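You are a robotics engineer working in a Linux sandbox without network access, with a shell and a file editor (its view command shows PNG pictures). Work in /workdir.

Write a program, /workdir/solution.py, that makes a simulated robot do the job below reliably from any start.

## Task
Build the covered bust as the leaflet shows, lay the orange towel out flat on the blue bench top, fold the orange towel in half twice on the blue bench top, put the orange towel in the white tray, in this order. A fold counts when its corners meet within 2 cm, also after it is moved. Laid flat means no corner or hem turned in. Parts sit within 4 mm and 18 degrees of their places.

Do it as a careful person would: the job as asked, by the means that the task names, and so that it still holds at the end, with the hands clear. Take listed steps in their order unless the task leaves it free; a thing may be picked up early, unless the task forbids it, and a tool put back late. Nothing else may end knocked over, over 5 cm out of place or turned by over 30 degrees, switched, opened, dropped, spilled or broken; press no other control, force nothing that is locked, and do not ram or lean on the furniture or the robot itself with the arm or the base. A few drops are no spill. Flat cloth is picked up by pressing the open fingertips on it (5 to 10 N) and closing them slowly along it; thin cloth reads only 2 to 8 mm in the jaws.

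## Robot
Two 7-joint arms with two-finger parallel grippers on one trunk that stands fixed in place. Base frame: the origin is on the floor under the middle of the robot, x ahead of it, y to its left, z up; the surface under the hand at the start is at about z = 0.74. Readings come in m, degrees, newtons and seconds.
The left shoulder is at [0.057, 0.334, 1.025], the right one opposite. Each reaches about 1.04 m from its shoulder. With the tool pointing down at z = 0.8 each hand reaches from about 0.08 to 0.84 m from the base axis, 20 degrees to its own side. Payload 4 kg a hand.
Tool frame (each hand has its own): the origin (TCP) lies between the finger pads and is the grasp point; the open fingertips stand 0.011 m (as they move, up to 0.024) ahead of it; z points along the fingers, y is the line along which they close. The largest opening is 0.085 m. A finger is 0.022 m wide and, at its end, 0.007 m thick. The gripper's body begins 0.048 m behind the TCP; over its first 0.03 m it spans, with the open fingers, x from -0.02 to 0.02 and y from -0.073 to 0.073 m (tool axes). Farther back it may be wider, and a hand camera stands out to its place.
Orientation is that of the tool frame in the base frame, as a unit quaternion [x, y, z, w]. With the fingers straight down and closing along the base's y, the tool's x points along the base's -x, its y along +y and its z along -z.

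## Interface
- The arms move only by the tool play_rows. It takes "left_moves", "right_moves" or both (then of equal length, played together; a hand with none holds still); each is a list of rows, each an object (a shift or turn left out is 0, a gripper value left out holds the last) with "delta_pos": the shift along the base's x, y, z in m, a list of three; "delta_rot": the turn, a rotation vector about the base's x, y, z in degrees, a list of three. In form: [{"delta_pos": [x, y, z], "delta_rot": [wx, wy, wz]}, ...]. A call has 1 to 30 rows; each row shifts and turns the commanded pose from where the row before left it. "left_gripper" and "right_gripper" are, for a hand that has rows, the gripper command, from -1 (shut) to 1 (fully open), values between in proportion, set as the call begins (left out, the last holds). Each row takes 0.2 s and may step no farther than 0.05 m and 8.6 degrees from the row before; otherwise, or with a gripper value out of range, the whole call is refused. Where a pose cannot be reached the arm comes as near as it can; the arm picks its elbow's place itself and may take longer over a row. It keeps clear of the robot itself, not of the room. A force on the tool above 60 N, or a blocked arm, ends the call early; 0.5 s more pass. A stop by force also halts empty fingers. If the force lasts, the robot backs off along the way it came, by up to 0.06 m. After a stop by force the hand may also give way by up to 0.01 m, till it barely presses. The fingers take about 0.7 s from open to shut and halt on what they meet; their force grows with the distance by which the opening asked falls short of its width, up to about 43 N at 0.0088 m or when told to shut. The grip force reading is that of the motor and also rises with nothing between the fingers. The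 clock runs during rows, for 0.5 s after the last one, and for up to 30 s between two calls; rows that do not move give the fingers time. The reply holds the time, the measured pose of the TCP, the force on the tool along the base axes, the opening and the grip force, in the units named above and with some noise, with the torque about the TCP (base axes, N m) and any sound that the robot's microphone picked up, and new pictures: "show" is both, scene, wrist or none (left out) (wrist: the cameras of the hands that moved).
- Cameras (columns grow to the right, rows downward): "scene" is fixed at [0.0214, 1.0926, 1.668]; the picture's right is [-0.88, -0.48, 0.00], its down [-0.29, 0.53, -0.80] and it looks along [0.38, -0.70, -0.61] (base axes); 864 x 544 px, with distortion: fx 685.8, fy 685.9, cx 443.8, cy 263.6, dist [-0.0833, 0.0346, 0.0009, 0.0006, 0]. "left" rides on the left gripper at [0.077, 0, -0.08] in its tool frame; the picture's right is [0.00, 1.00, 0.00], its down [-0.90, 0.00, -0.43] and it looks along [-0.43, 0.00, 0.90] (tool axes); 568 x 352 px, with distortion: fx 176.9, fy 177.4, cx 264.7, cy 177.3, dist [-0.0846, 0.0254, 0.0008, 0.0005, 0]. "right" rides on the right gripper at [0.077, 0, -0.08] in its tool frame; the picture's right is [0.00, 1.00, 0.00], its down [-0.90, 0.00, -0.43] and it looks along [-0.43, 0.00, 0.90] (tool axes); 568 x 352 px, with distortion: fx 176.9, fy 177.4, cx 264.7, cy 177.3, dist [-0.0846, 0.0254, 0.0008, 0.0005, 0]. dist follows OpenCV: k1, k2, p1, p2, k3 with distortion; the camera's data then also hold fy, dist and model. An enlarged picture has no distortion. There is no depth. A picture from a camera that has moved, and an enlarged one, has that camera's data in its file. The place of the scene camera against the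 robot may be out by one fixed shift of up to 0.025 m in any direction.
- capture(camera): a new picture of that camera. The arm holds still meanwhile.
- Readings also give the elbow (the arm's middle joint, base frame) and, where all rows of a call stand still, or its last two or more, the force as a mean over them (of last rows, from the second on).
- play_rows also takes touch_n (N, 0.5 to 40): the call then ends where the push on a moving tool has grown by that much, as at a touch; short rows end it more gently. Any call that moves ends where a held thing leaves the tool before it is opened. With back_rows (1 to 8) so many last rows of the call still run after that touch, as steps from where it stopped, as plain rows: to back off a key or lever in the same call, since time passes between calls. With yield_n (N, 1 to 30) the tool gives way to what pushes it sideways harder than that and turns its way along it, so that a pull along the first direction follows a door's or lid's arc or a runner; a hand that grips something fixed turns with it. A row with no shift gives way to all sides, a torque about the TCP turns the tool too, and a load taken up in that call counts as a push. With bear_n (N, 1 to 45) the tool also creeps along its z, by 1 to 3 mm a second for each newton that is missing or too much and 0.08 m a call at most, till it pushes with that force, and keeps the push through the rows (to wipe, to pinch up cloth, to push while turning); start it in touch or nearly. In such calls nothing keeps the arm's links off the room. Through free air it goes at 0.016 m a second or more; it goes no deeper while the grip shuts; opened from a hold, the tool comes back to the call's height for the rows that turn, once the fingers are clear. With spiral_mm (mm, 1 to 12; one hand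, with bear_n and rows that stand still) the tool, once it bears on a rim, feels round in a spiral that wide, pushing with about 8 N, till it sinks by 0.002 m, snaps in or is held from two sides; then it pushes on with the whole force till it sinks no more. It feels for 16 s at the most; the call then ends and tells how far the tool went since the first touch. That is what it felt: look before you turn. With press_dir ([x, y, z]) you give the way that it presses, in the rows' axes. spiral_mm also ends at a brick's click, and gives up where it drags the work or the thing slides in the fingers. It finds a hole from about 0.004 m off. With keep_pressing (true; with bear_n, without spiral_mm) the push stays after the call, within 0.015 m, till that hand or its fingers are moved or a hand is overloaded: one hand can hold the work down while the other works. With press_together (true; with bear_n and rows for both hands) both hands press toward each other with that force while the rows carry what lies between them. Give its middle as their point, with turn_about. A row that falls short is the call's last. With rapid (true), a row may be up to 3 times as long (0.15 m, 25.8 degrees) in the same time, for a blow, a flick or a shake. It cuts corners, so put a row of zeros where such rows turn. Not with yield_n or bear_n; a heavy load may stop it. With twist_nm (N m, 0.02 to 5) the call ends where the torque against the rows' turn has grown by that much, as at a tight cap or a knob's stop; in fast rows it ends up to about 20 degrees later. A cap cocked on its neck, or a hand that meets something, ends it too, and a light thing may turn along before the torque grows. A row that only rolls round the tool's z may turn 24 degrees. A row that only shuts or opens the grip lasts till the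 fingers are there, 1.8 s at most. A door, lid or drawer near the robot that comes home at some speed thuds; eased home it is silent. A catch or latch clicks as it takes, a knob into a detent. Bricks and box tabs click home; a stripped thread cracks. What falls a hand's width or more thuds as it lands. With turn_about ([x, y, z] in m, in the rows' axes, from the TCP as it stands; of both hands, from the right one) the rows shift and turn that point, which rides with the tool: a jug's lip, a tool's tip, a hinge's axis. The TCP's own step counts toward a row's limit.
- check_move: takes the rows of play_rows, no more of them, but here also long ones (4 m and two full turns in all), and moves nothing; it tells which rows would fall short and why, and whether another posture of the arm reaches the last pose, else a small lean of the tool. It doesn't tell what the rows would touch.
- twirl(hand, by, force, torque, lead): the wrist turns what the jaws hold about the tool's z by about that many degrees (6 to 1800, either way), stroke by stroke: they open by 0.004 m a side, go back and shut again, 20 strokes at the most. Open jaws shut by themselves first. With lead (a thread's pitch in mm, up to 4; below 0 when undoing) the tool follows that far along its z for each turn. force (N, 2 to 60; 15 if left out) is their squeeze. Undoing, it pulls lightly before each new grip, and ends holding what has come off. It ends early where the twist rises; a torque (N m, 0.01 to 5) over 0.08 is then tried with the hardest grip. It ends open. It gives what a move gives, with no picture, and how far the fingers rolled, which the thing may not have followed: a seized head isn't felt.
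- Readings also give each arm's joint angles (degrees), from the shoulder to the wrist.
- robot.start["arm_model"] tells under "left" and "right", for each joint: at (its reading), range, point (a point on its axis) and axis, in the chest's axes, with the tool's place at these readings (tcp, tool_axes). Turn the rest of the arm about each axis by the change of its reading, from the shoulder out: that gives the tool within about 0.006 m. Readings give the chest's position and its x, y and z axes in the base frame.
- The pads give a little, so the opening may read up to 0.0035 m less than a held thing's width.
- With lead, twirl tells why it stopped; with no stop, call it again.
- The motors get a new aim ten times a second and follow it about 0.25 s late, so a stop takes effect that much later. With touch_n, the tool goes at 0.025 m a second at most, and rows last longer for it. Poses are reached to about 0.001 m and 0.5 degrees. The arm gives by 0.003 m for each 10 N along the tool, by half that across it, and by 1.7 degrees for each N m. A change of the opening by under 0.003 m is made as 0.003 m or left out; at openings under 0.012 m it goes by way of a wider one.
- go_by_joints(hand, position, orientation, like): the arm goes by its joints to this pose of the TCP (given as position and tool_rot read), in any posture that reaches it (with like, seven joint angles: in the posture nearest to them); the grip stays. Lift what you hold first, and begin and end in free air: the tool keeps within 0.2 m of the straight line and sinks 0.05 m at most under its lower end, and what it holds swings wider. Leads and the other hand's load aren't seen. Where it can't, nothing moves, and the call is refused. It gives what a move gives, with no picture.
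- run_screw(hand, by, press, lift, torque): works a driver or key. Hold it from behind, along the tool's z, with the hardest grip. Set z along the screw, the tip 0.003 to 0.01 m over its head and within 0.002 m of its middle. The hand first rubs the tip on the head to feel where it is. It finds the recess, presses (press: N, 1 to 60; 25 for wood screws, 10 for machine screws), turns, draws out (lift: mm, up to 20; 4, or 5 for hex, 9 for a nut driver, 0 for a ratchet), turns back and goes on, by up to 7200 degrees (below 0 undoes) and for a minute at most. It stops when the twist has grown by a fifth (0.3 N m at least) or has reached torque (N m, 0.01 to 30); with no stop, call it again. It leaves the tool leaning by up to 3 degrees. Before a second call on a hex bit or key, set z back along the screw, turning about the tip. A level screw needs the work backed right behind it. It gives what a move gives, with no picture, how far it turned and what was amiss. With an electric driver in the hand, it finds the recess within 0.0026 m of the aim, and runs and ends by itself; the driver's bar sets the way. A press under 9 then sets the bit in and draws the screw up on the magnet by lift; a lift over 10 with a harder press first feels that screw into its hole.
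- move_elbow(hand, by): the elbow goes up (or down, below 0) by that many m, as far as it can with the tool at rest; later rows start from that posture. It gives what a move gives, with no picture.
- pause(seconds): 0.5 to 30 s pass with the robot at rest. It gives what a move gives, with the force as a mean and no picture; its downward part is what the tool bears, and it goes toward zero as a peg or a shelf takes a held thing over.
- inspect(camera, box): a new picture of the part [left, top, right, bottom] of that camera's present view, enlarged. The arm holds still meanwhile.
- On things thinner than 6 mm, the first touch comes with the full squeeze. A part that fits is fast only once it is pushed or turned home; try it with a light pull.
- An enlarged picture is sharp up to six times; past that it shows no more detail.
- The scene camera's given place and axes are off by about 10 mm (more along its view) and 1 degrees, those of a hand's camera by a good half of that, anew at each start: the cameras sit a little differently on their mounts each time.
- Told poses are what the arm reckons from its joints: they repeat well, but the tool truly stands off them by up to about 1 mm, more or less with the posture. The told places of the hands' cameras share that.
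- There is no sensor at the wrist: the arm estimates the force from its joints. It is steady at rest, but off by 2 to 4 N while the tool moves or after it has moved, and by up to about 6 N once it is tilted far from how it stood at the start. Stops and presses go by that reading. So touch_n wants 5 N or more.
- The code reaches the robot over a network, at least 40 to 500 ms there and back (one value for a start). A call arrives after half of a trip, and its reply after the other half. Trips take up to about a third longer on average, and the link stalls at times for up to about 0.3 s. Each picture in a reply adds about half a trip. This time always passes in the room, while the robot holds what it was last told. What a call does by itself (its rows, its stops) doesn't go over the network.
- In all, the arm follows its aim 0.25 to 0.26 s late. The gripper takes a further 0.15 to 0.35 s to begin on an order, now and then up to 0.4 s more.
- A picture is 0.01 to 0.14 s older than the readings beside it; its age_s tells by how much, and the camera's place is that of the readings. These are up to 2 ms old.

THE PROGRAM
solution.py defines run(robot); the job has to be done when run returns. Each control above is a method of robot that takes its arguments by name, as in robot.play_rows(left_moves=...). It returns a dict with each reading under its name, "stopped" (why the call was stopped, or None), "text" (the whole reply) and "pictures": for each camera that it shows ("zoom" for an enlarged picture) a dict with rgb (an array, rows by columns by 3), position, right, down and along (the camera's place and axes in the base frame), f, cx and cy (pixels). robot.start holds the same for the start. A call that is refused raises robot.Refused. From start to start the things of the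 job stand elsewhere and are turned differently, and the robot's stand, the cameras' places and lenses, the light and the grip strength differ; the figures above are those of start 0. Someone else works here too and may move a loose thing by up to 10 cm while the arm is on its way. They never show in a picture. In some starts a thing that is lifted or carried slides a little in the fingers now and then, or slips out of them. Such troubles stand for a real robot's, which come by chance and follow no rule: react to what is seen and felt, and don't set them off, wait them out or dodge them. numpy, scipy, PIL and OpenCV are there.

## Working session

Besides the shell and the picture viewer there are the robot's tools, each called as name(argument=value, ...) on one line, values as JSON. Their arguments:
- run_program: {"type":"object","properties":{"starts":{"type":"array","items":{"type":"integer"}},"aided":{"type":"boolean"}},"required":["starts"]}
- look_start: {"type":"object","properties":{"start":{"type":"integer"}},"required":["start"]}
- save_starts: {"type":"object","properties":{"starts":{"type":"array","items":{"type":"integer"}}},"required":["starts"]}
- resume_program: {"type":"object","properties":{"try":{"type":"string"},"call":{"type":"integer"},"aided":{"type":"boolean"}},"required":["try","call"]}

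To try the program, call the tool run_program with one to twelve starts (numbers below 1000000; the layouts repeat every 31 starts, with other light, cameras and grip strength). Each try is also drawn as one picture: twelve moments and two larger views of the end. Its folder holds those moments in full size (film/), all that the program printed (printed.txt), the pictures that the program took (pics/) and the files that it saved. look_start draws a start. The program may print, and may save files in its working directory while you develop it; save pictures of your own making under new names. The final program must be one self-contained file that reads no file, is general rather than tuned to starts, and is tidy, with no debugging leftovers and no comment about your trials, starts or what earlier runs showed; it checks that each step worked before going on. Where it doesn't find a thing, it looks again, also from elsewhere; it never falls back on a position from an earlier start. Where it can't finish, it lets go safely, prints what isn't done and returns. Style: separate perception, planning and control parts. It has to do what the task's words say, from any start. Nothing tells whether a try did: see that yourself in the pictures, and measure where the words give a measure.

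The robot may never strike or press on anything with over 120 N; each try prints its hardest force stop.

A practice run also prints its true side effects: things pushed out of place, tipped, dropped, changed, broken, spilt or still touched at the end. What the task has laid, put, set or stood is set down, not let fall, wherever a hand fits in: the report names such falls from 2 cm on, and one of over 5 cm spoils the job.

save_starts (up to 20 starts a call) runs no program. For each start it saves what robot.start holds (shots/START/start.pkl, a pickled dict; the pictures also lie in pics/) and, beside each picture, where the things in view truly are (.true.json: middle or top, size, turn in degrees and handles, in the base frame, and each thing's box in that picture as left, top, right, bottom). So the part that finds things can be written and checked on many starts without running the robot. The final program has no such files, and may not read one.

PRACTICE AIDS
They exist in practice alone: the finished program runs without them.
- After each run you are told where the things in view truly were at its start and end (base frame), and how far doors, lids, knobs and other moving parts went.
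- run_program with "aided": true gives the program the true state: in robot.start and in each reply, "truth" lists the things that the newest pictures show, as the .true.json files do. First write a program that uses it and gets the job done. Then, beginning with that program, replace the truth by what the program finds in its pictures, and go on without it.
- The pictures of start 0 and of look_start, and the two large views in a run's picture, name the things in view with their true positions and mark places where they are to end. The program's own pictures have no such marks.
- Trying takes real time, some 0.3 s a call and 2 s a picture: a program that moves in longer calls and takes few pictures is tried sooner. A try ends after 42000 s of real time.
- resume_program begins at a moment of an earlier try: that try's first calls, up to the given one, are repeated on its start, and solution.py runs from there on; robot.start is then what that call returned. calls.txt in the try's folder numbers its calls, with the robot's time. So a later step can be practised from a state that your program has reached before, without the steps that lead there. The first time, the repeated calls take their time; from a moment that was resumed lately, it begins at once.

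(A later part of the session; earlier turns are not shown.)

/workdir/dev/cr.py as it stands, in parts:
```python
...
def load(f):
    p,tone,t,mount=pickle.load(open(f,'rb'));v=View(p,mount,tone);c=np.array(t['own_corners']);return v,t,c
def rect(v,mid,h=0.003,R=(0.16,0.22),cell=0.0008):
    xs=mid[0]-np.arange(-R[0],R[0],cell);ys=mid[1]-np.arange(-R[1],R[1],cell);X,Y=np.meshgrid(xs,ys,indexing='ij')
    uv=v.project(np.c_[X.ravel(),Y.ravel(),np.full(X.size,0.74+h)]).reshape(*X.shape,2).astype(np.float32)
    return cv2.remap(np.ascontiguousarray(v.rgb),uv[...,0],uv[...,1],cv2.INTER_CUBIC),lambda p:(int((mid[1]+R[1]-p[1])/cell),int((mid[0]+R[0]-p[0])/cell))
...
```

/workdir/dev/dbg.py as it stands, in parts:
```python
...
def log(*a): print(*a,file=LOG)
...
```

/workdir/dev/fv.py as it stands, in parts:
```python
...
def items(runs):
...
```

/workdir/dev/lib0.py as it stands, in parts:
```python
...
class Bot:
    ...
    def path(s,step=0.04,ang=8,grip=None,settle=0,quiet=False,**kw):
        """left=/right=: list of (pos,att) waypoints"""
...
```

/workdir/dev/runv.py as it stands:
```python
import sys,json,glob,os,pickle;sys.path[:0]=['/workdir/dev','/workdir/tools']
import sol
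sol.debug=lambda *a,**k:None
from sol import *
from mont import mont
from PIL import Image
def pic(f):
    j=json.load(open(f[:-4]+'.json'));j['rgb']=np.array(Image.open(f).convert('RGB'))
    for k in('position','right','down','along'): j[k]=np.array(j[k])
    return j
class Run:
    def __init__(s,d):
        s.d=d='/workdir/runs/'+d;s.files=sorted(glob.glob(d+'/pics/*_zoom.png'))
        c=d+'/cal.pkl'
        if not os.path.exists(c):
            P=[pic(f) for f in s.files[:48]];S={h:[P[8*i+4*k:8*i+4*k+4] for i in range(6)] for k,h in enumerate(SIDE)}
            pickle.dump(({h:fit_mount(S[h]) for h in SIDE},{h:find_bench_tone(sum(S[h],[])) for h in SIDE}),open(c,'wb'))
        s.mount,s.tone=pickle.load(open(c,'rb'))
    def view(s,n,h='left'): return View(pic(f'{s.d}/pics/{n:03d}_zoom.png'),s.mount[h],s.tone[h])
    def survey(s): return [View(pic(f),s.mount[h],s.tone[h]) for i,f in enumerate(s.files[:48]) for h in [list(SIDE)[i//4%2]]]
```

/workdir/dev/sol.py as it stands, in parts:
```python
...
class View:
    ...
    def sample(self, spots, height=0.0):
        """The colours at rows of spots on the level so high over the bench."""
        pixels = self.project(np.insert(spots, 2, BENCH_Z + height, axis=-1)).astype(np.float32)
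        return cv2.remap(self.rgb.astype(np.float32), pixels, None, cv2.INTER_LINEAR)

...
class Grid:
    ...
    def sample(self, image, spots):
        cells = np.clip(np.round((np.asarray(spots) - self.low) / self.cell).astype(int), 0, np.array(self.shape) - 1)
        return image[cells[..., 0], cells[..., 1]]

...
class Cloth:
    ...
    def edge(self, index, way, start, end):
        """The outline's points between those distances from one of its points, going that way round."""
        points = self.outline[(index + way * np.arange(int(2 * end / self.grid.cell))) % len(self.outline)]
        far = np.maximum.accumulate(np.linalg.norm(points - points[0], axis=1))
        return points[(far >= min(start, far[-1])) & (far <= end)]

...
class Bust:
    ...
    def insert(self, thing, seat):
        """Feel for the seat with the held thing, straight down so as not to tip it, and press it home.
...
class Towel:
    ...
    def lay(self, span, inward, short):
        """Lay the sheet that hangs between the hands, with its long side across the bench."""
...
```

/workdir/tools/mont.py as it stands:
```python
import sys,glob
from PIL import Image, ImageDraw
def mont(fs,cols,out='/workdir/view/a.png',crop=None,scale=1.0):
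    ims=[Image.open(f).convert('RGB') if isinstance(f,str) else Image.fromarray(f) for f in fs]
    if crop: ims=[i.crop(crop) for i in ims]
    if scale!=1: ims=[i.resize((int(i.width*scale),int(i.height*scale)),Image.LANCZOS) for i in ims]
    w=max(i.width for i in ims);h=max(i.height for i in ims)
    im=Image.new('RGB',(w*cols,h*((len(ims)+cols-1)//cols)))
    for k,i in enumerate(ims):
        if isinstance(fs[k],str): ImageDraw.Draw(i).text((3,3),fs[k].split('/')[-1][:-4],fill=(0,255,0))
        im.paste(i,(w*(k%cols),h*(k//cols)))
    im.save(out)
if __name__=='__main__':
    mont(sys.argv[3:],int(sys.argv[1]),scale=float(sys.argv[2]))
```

```bash
cd /workdir && cp -r src dev/src_v3 && ls shots | head -40 | tr '\n' ' '; python3 - <<'E'
import json,glob
for s in (29,1):
    f=sorted(glob.glob(f'shots/{s}/pics/*scene*.true.json'))[0]
    d=json.load(open(f))
    for t in (d if isinstance(d,list) else d.get('things',d)):
        print(s,{k:v for k,v in t.items() if k in('name','centre','top','size','yaw')})
E
cat tools/ed.py; cat dev/cr.py; cat /tmp/rv.py
```

```text
0 1 10 11 12 13 14 15 16 17 18 19 2 20 21 22 23 24 25 26 27 28 29 3 30 4 5 6 7 8 9 29 {'name': 'walnut plinth', 'centre': [0.525, 0.295, 0.761], 'size': [0.046, 0.046, 0.042], 'yaw': -123.0}
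29 {'name': 'grey bust neck', 'centre': [0.51, 0.139, 0.772], 'size': [0.052, 0.038, 0.064], 'yaw': 67.0}
29 {'name': 'grey bust head', 'centre': [0.587, 0.072, 0.773], 'size': [0.077, 0.041, 0.065], 'yaw': 96.0}
29 {'name': 'clear dust cover', 'centre': [0.663, 0.381, 0.825], 'size': [0.129, 0.129, 0.17], 'yaw': 149.0}
29 {'name': 'orange towel', 'centre': [0.672, -0.17, 0.757]}
29 {'name': 'blue bench top', 'top': [0.82, -0.1, 0.74], 'size': [1.28, 0.7], 'yaw': -90.0}
29 {'name': 'white tray', 'top': [0.66, -0.47, 0.744], 'size': [0.216, 0.266], 'yaw': -90.0}
29 {'name': 'bust stand', 'centre': [0.765, 0.19, 0.757], 'size': [0.136, 0.136, 0.034], 'yaw': -90.0}
29 {'name': 'white tray', 'centre': [0.66, -0.47, 0.755], 'size': [0.23, 0.28, 0.03], 'yaw': -90.0}
1 {'name': 'walnut plinth', 'centre': [0.424, 0.153, 0.761], 'size': [0.046, 0.046, 0.042], 'yaw': -116.0}
1 {'name': 'grey bust neck', 'centre': [0.521, 0.388, 0.772], 'size': [0.052, 0.038, 0.064], 'yaw': -122.0}
1 {'name': 'grey bust head', 'centre': [0.532, 0.096, 0.773], 'size': [0.077, 0.041, 0.065], 'yaw': 123.0}
1 {'name': 'clear dust cover', 'centre': [0.708, 0.323, 0.825], 'size': [0.129, 0.129, 0.17], 'yaw': -138.0}
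1 {'name': 'orange towel', 'centre': [0.571, -0.214, 0.759]}
1 {'name': 'blue bench top', 'top': [0.72, -0.15, 0.74], 'size': [1.28, 0.7], 'yaw': -90.0}
1 {'name': 'white tray', 'top': [0.56, -0.52, 0.744], 'size': [0.216, 0.266], 'yaw': -90.0}
1 {'name': 'bust stand', 'centre': [0.665, 0.14, 0.757], 'size': [0.136, 0.136, 0.034], 'yaw': -90.0}
1 {'name': 'white tray', 'centre': [0.56, -0.52, 0.755], 'size': [0.23, 0.28, 0.03], 'yaw': -90.0}
1 {'name': 'leaflet', 'centre': [0.876, -0.218, 0.873], 'size': [0.42, 0.193, 0.265], 'yaw': -78.0}
def sub(p,*pairs):
    p='/workdir/'+p;s=open(p).read()
    for a,b in pairs:
        if isinstance(a,tuple): i=s.index(a[0]);j=s.index(a[1],i) if a[1] else len(s);s=s[:i]+b+s[j:]
        else:
            assert a in s,a
            s=s.replace(a,b)
    open(p,'w').write(s)
"""rectified towel views: cr.py COLS SCALE top*.pkl (true corners as dots)"""
import sys;sys.path.insert(0,'/workdir/dev')
from runv import *
def load(f):
    p,tone,t,mount=pickle.load(open(f,'rb'));v=View(p,mount,tone);c=np.array(t['own_corners']);return v,t,c
def rect(v,mid,h=0.003,R=(0.16,0.22),cell=0.0008):
    xs=mid[0]-np.arange(-R[0],R[0],cell);ys=mid[1]-np.arange(-R[1],R[1],cell);X,Y=np.meshgrid(xs,ys,indexing='ij')
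    uv=v.project(np.c_[X.ravel(),Y.ravel(),np.full(X.size,0.74+h)]).reshape(*X.shape,2).astype(np.float32)
    return cv2.remap(np.ascontiguousarray(v.rgb),uv[...,0],uv[...,1],cv2.INTER_CUBIC),lambda p:(int((mid[1]+R[1]-p[1])/cell),int((mid[0]+R[0]-p[0])/cell))
if __name__=='__main__':
    ims=[]
    for f in sys.argv[3:]:
        v,t,c=load(f);im,px=rect(v,t['centre'],R=eval(os.environ.get('R','(0.16,0.22)')))
        for p in c: cv2.circle(im,px(p),2,(0,255,0),-1)
        cv2.putText(im,f.split('/')[-2][4:]+f[-6:-4],(3,14),0,0.5,(255,255,0),1);ims.append(im)
    mont(ims,int(sys.argv[1]),scale=float(sys.argv[2]))
import sys,json,pickle,glob,numpy as np,cv2
sys.path.insert(0,'dev');from cr import *
st=pickle.load(open('runs/087_start1/state.pkl','rb'))
ims=[]
for r in sys.argv[1:]:
    fs=sorted(glob.glob(f'runs/{r}/pics/*_zoom.json'))
    for f in fs[-2:]:
        d=json.load(open(f));d['rgb']=cv2.imread(f[:-5]+'.png')[...,::-1];v=View(d,st['mount']['left']);im,px=rect(v,[0.44,-0.08],0.004,(0.11,0.13),0.0005);ims.append(im)
mont(ims,2,scale=1.0)
```

```bash
cd /workdir && cat dev/runv.py; cat > /tmp/edge.py <<'E'
import sys;sys.path.insert(0,'/workdir/dev')
from cr import *
import glob,json
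def front_edge(view, near):
    """The x of the bench's front edge, where the colour changes most about that guess."""
    xs = near + np.arange(-0.025, 0.025, 0.0005)
    colours = np.log(view.sample(np.dstack(np.meshgrid(xs, view.origin[1] + np.linspace(-0.2, 0.2, 80)))) + 3)
    blueness = np.median(colours[..., 2] - colours[..., 0], axis=0)
    return xs[2 + np.argmax(blueness[4:] - blueness[:-4])],blueness
ims=[]
for d in sorted(glob.glob('runs/087_start*')):
    s=int(d.split('start')[1]);f=sorted(glob.glob(f'shots/{s%31}/pics/*scene*.true.json'))[0];t=json.load(open(f));t=t if isinstance(t,list) else t['things']
    E=[x for x in t if x['name']=='blue bench top'][0]['top'][0]-0.36
    r=[]
    fs=sorted(glob.glob(d+'/top*.pkl'))
    for f in fs[:14]:
        v,t,c=load(f);e,b=front_edge(v,E+0.007);r.append((e-E)*1000)
    print(s,round(E,2),np.round(r,1),np.round(b[::10],2))
    v,t,c=load(fs[1]);ims.append(cv2.resize(v.rgb,None,fx=.7,fy=.7))
mont(ims,4,scale=1)
E
python3 /tmp/edge.py
```

```text
import sys,json,glob,os,pickle;sys.path[:0]=['/workdir/dev','/workdir/tools']
import sol
sol.debug=lambda *a,**k:None
from sol import *
from mont import mont
from PIL import Image
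def pic(f):
    j=json.load(open(f[:-4]+'.json'));j['rgb']=np.array(Image.open(f).convert('RGB'))
    for k in('position','right','down','along'): j[k]=np.array(j[k])
    return j
class Run:
    def __init__(s,d):
        s.d=d='/workdir/runs/'+d;s.files=sorted(glob.glob(d+'/pics/*_zoom.png'))
        c=d+'/cal.pkl'
        if not os.path.exists(c):
            P=[pic(f) for f in s.files[:48]];S={h:[P[8*i+4*k:8*i+4*k+4] for i in range(6)] for k,h in enumerate(SIDE)}
            pickle.dump(({h:fit_mount(S[h]) for h in SIDE},{h:find_bench_tone(sum(S[h],[])) for h in SIDE}),open(c,'wb'))
        s.mount,s.tone=pickle.load(open(c,'rb'))
    def view(s,n,h='left'): return View(pic(f'{s.d}/pics/{n:03d}_zoom.png'),s.mount[h],s.tone[h])
    def survey(s): return [View(pic(f),s.mount[h],s.tone[h]) for i,f in enumerate(s.files[:48]) for h in [list(SIDE)[i//4%2]]]
1 0.36 [0.  2.  0.5 0.5 1.5 2.  2.  1.5 2.5 1.5 1.  1.  0.5 1.5] [-0.4  -0.41 -0.4  -0.55 -0.16  0.08  0.09  0.08 -0.02 -0.82]Traceback (most recent call last):
  File "/tmp/edge.py", line 13, in <module>
    E=[x for x in t if x['name']=='blue bench top'][0]['top'][0]-0.36
      ~~~~~~~~~~~~~~~~~~~~~~~~~~~~~~~~~~~~~~~~~~~~~^^^
IndexError: list index out of range
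```

View /workdir/view/a.png

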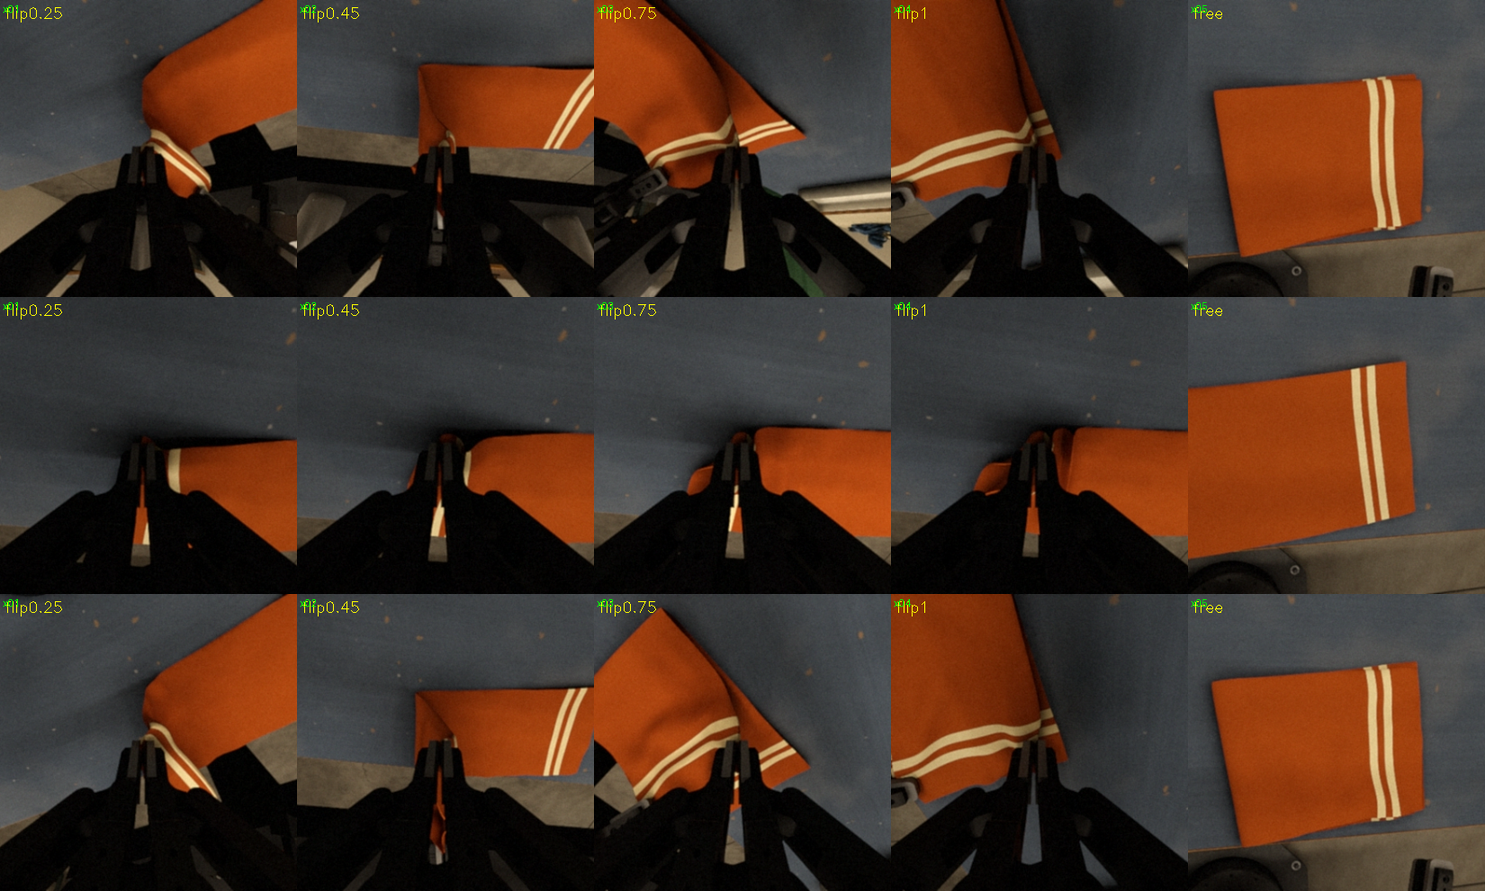

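```bash
cd /workdir && sed -i "s/E=\[x for x in t if x\['name'\]=='blue bench top'\]\[0\]\['top'\]\[0\]-0.36/E=[x for x in t if x['name']=='white tray' and 'centre' in x][0]['centre'][0]-0.2/" /tmp/edge.py && python3 /tmp/edge.py
```

```text
1 0.36 [0.  2.  0.5 0.5 1.5 2.  2.  1.5 2.5 1.5 1.  1.  0.5 1.5] [-0.4  -0.41 -0.4  -0.55 -0.16  0.08  0.09  0.08 -0.02 -0.82]
10 0.36 [ 3.   3.5  2.   2.   2.5  2.5 21.   3.   3.5  3.   3.   2.   2.5  4.5] [0.   0.   0.   0.   0.   0.34 0.33 0.33 0.33 0.34]Traceback (most recent call last):
  File "/tmp/edge.py", line 13, in <module>
    E=[x for x in t if x['name']=='white tray' and 'centre' in x][0]['centre'][0]-0.2
      ~~~~~~~~~~~~~~~~~~~~~~~~~~~~~~~~~~~~~~~~~~~~~~~~~~~~~~~~~~~^^^
IndexError: list index out of range
```

View /workdir/view/a.png

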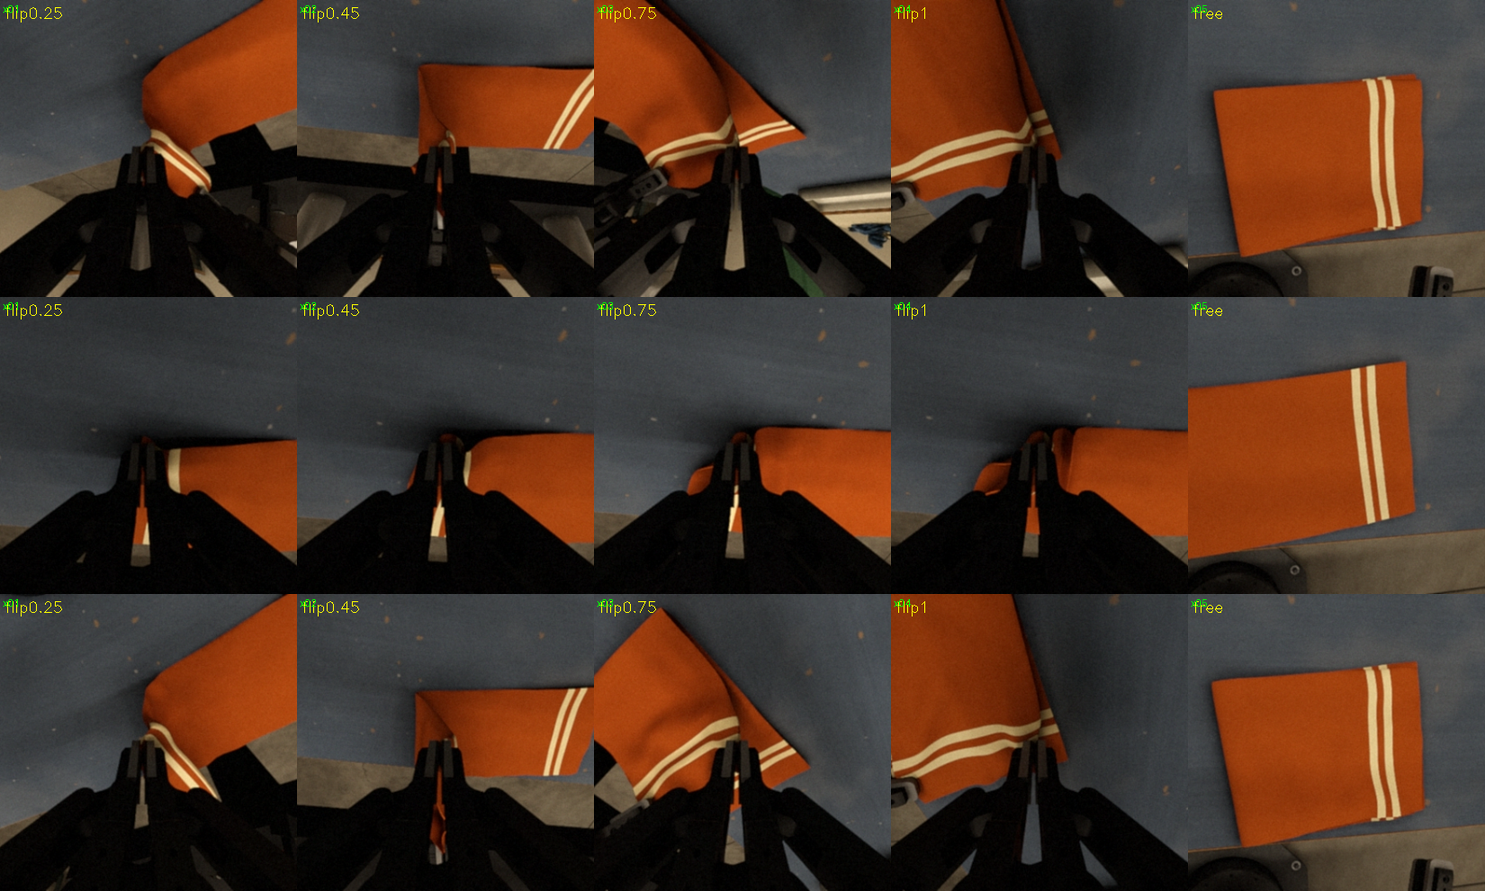

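```bash
cd /workdir && cat > dev/lay.py <<'E'
LAY={}
for E,d in {.31:{-.1:[27],-.05:[20],0:[12,17],.05:[7]},.36:{-.15:[1,19],-.1:[3,11,16,25,28,30],0:[0,6,10,21],.05:[13]},.41:{-.15:[2,22],-.1:[14,15],-.05:[4,5,9,18],0:[8,23,26],.05:[24]},.46:{-.1:[29]}}.items():
    for y,ss in d.items():
        for s in ss: LAY[s]=(E,y)
E
python3 - <<'E'
s=open('/tmp/edge.py').read().split('\n')
s=[l for l in s if not l.strip().startswith('E=[')]
s='\n'.join(s).replace(";f=sorted(glob.glob(f'shots/{s%31}/pics/*scene*.true.json'))[0];t=json.load(open(f));t=t if isinstance(t,list) else t['things']",";E=LAY[s%31][0]").replace("import glob,json","import glob,json;exec(open('dev/lay.py').read())")
open('/tmp/edge.py','w').write(s)
E
python3 /tmp/edge.py
```

```text
1 0.36 [0.  2.  0.5 0.5 1.5 2.  2.  1.5 2.5 1.5 1.  1.  0.5 1.5] [-0.4  -0.41 -0.4  -0.55 -0.16  0.08  0.09  0.08 -0.02 -0.82]
10 0.36 [ 3.   3.5  2.   2.   2.5  2.5 21.   3.   3.5  3.   3.   2.   2.5  4.5] [0.   0.   0.   0.   0.   0.34 0.33 0.33 0.33 0.34]
12 0.31 [4.  4.5 4.  4.  4.  4.  4.5 4.5 2.5 2.  0.5 2.  1.5 4. ] [-0.18 -0.17 -0.17 -0.19 -0.21  0.28  0.32  0.32  0.32  0.32]
18 0.41 [ 3.5  4.   4.5  3.5  4.   3.5  4.5 20.5  4.   4.  24.5 19.   2.5  3.5] [-0.12 -0.11 -0.11 -0.12 -0.15  0.33  0.34  0.34  0.34  0.34]
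2 0.41 [2.5 3.5 2.5 3.  2.5 3.  3.  3.  3.5 3.5 3.  3.  3.  3. ] [-0.16 -0.16 -0.17 -0.18 -0.12  0.3   0.3   0.31  0.3   0.3 ]
3 0.36 [ 3.   3.5  4.   2.5  2.5  4.5  4.5  3.   3.   3.5 26.   4.   3.  21. ] [-0.29 -0.29 -0.35 -1.28 -1.99 -2.05 -2.05 -2.08 -2.06 -2.07]
4 0.41 [ 2.  10.   2.   3.   2.   2.5  2.   1.5  2.   2.5  1.5  0.  26.   1. ] [-0.21 -0.48 -1.78 -1.95 -1.93 -1.94 -1.94 -1.96 -1.95 -1.98]
5 0.41 [ 3.5  3.5  4.   4.   4.   4.5  3.5  3.5  3.  24.5  4.   3.5  3.5  4. ] [-0.15 -0.15 -0.15 -0.15 -0.19  0.31  0.34  0.33  0.33  0.34]
6 0.36 [  1.5 -17.    2.5   2.    2.    1.    2.    2.    2.    3.    2.    2.
   2.    2. ] [-0.17 -0.16 -0.16 -0.2  -0.01  0.32  0.31  0.29  0.22 -1.08]
9 0.41 [3.5 4.  3.5 4.  4.5 4.  4.  3.5 4.  4.  4.5 4.  4.  3.5] [-0.14 -0.14 -0.15 -0.15 -0.22  0.29  0.3   0.3   0.3   0.31]
```

```bash
cd /workdir && cat > /tmp/edge2.py <<'E'
import sys;sys.path.insert(0,'/workdir/dev')
from cr import *
import glob,json;exec(open('dev/lay.py').read())
ims=[]
for d in sorted(glob.glob('runs/087_start*')):
    s=int(d.split('start')[1]);E=LAY[s][0]
    v,t,c=load(sorted(glob.glob(d+'/top*.pkl'))[5])
    im,px=rect(v,[E,v.origin[1]],0.0,(0.03,0.2),0.0005);im=np.clip(im*1.5,0,255).astype(np.uint8);cv2.line(im,(0,60),(60,60),(0,255,0));cv2.line(im,(740,60),(800,60),(0,255,0))
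    cv2.putText(im,f'{s} cam {1000*(v.origin[0]-E):.0f}',(3,14),0,0.5,(255,255,0),1);ims.append(im)
mont(ims,2,scale=1)
E
python3 /tmp/edge2.py
```

```text
(no output)
```

View /workdir/view/a.png

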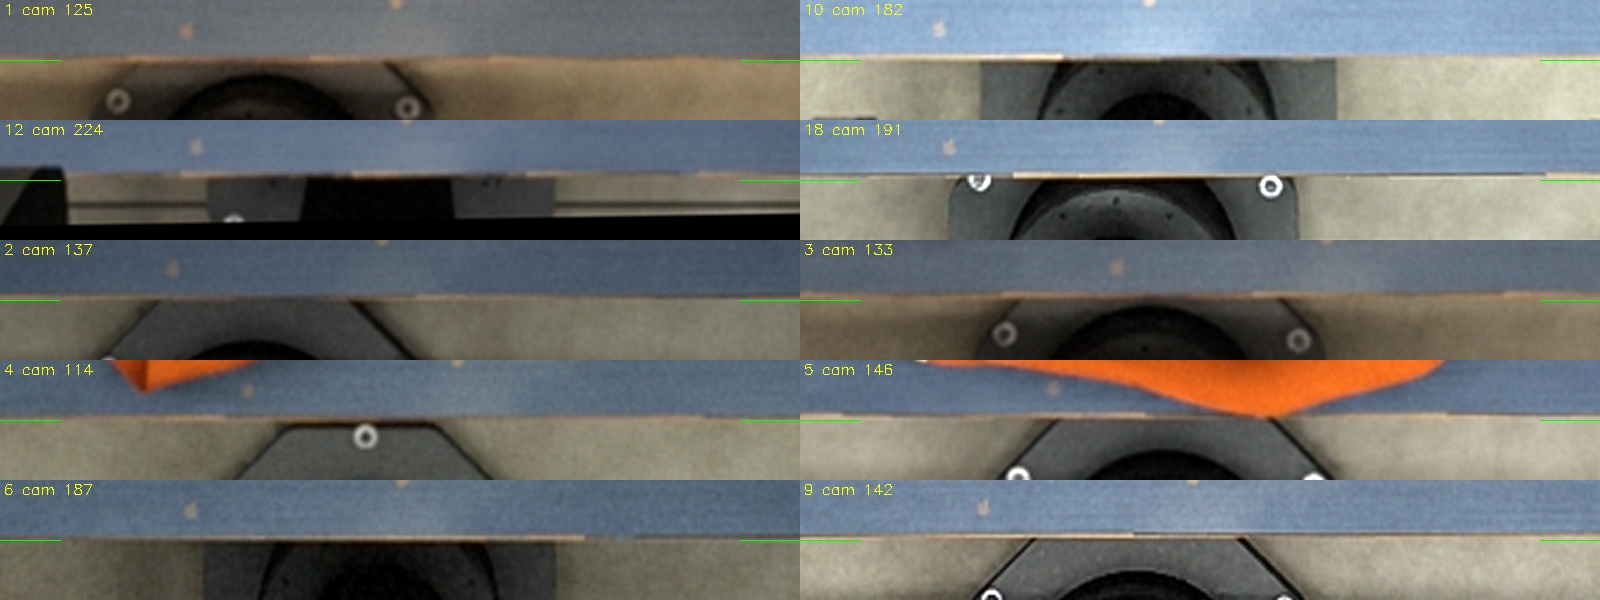

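```bash
cd /workdir && grep -h " site " runs/087_start*/log.txt | cut -c1-110; grep -h "STOP" runs/087_start*/log.txt | cut -c1-170 | sed 's/STOP [0-9.]* //' | sed 's/[0-9.]\+/N/g' | sort | uniq -c | sort -rn | head -20; grep -h "SHORT" runs/087_start*/log.txt | sed 's/[0-9.]\+/N/g' | sort | uniq -c | sort -rn | head -20
```

```text
#144 t211 site (np.float64(0.36), np.float64(-0.17999999999999988)) | w 85.3 F [0.6, 0.7, -0.6] j7 90
#148 t224 site (np.float64(0.365), np.float64(-0.02999999999999975)) | w 85.1 F [-0.2, 0.2, 1.0] j7 91
#147 t278 site (np.float64(0.315), np.float64(-0.02999999999999975)) | w 85.1 F [0.1, -1.5, -1.5] j7 90
#140 t222 site (np.float64(0.41500000000000004), np.float64(-0.0799999999999998)) | w 85.1 F [1.1, 1.7, -0.9] 
#153 t276 site (np.float64(0.41500000000000004), np.float64(-0.17999999999999988)) | w 85.1 F [0.1, -0.9, -0.3
#148 t231 site (np.float64(0.365), np.float64(-0.12999999999999984)) | w 85.2 F [0.5, 0.7, -0.4] j7 91
#147 t265 site (np.float64(0.41500000000000004), np.float64(-0.0799999999999998)) | w 85.1 F [0.6, 0.5, -1.5] 
#158 t284 site (np.float64(0.41500000000000004), np.float64(-0.0799999999999998)) | w 85.3 F [1.6, 1.1, -0.5] 
#156 t266 site (np.float64(0.365), np.float64(-0.02999999999999975)) | w 85.1 F [1.2, -0.9, 0.0] j7 90
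#137 t203 site (np.float64(0.41500000000000004), np.float64(-0.0799999999999998)) | w 85.1 F [1.5, -0.2, -0.1]
     20   stopped in row N (right hand): the held thing left the tool
     19   stopped in row N (left hand): the held thing left the tool
     19   stopped in row N (left hand): the force on the tool changed by as much as was asked
      7   stopped in row N (right hand): the force on the tool passed its limit at N N (the readings are from after the stop) (hand on the other arm)
      3   stopped in row N (left hand): the force on the tool passed its limit at N N (the readings are from after the stop) (hand on the other arm)
     27   SHORT left hand out of reach, approached as far as the arm can: row N (row N: the arm would meet the other arm; short by N m and N degrees)
     15   SHORT left hand out of reach, approached as far as the arm can: row N (row N: joint N at its end (N is at the shoulder); short by N m and N degrees)
      2   SHORT right hand out of reach, approached as far as the arm can: row N (row N: joint N at its end (N is at the shoulder); short by N m and N degrees)
```

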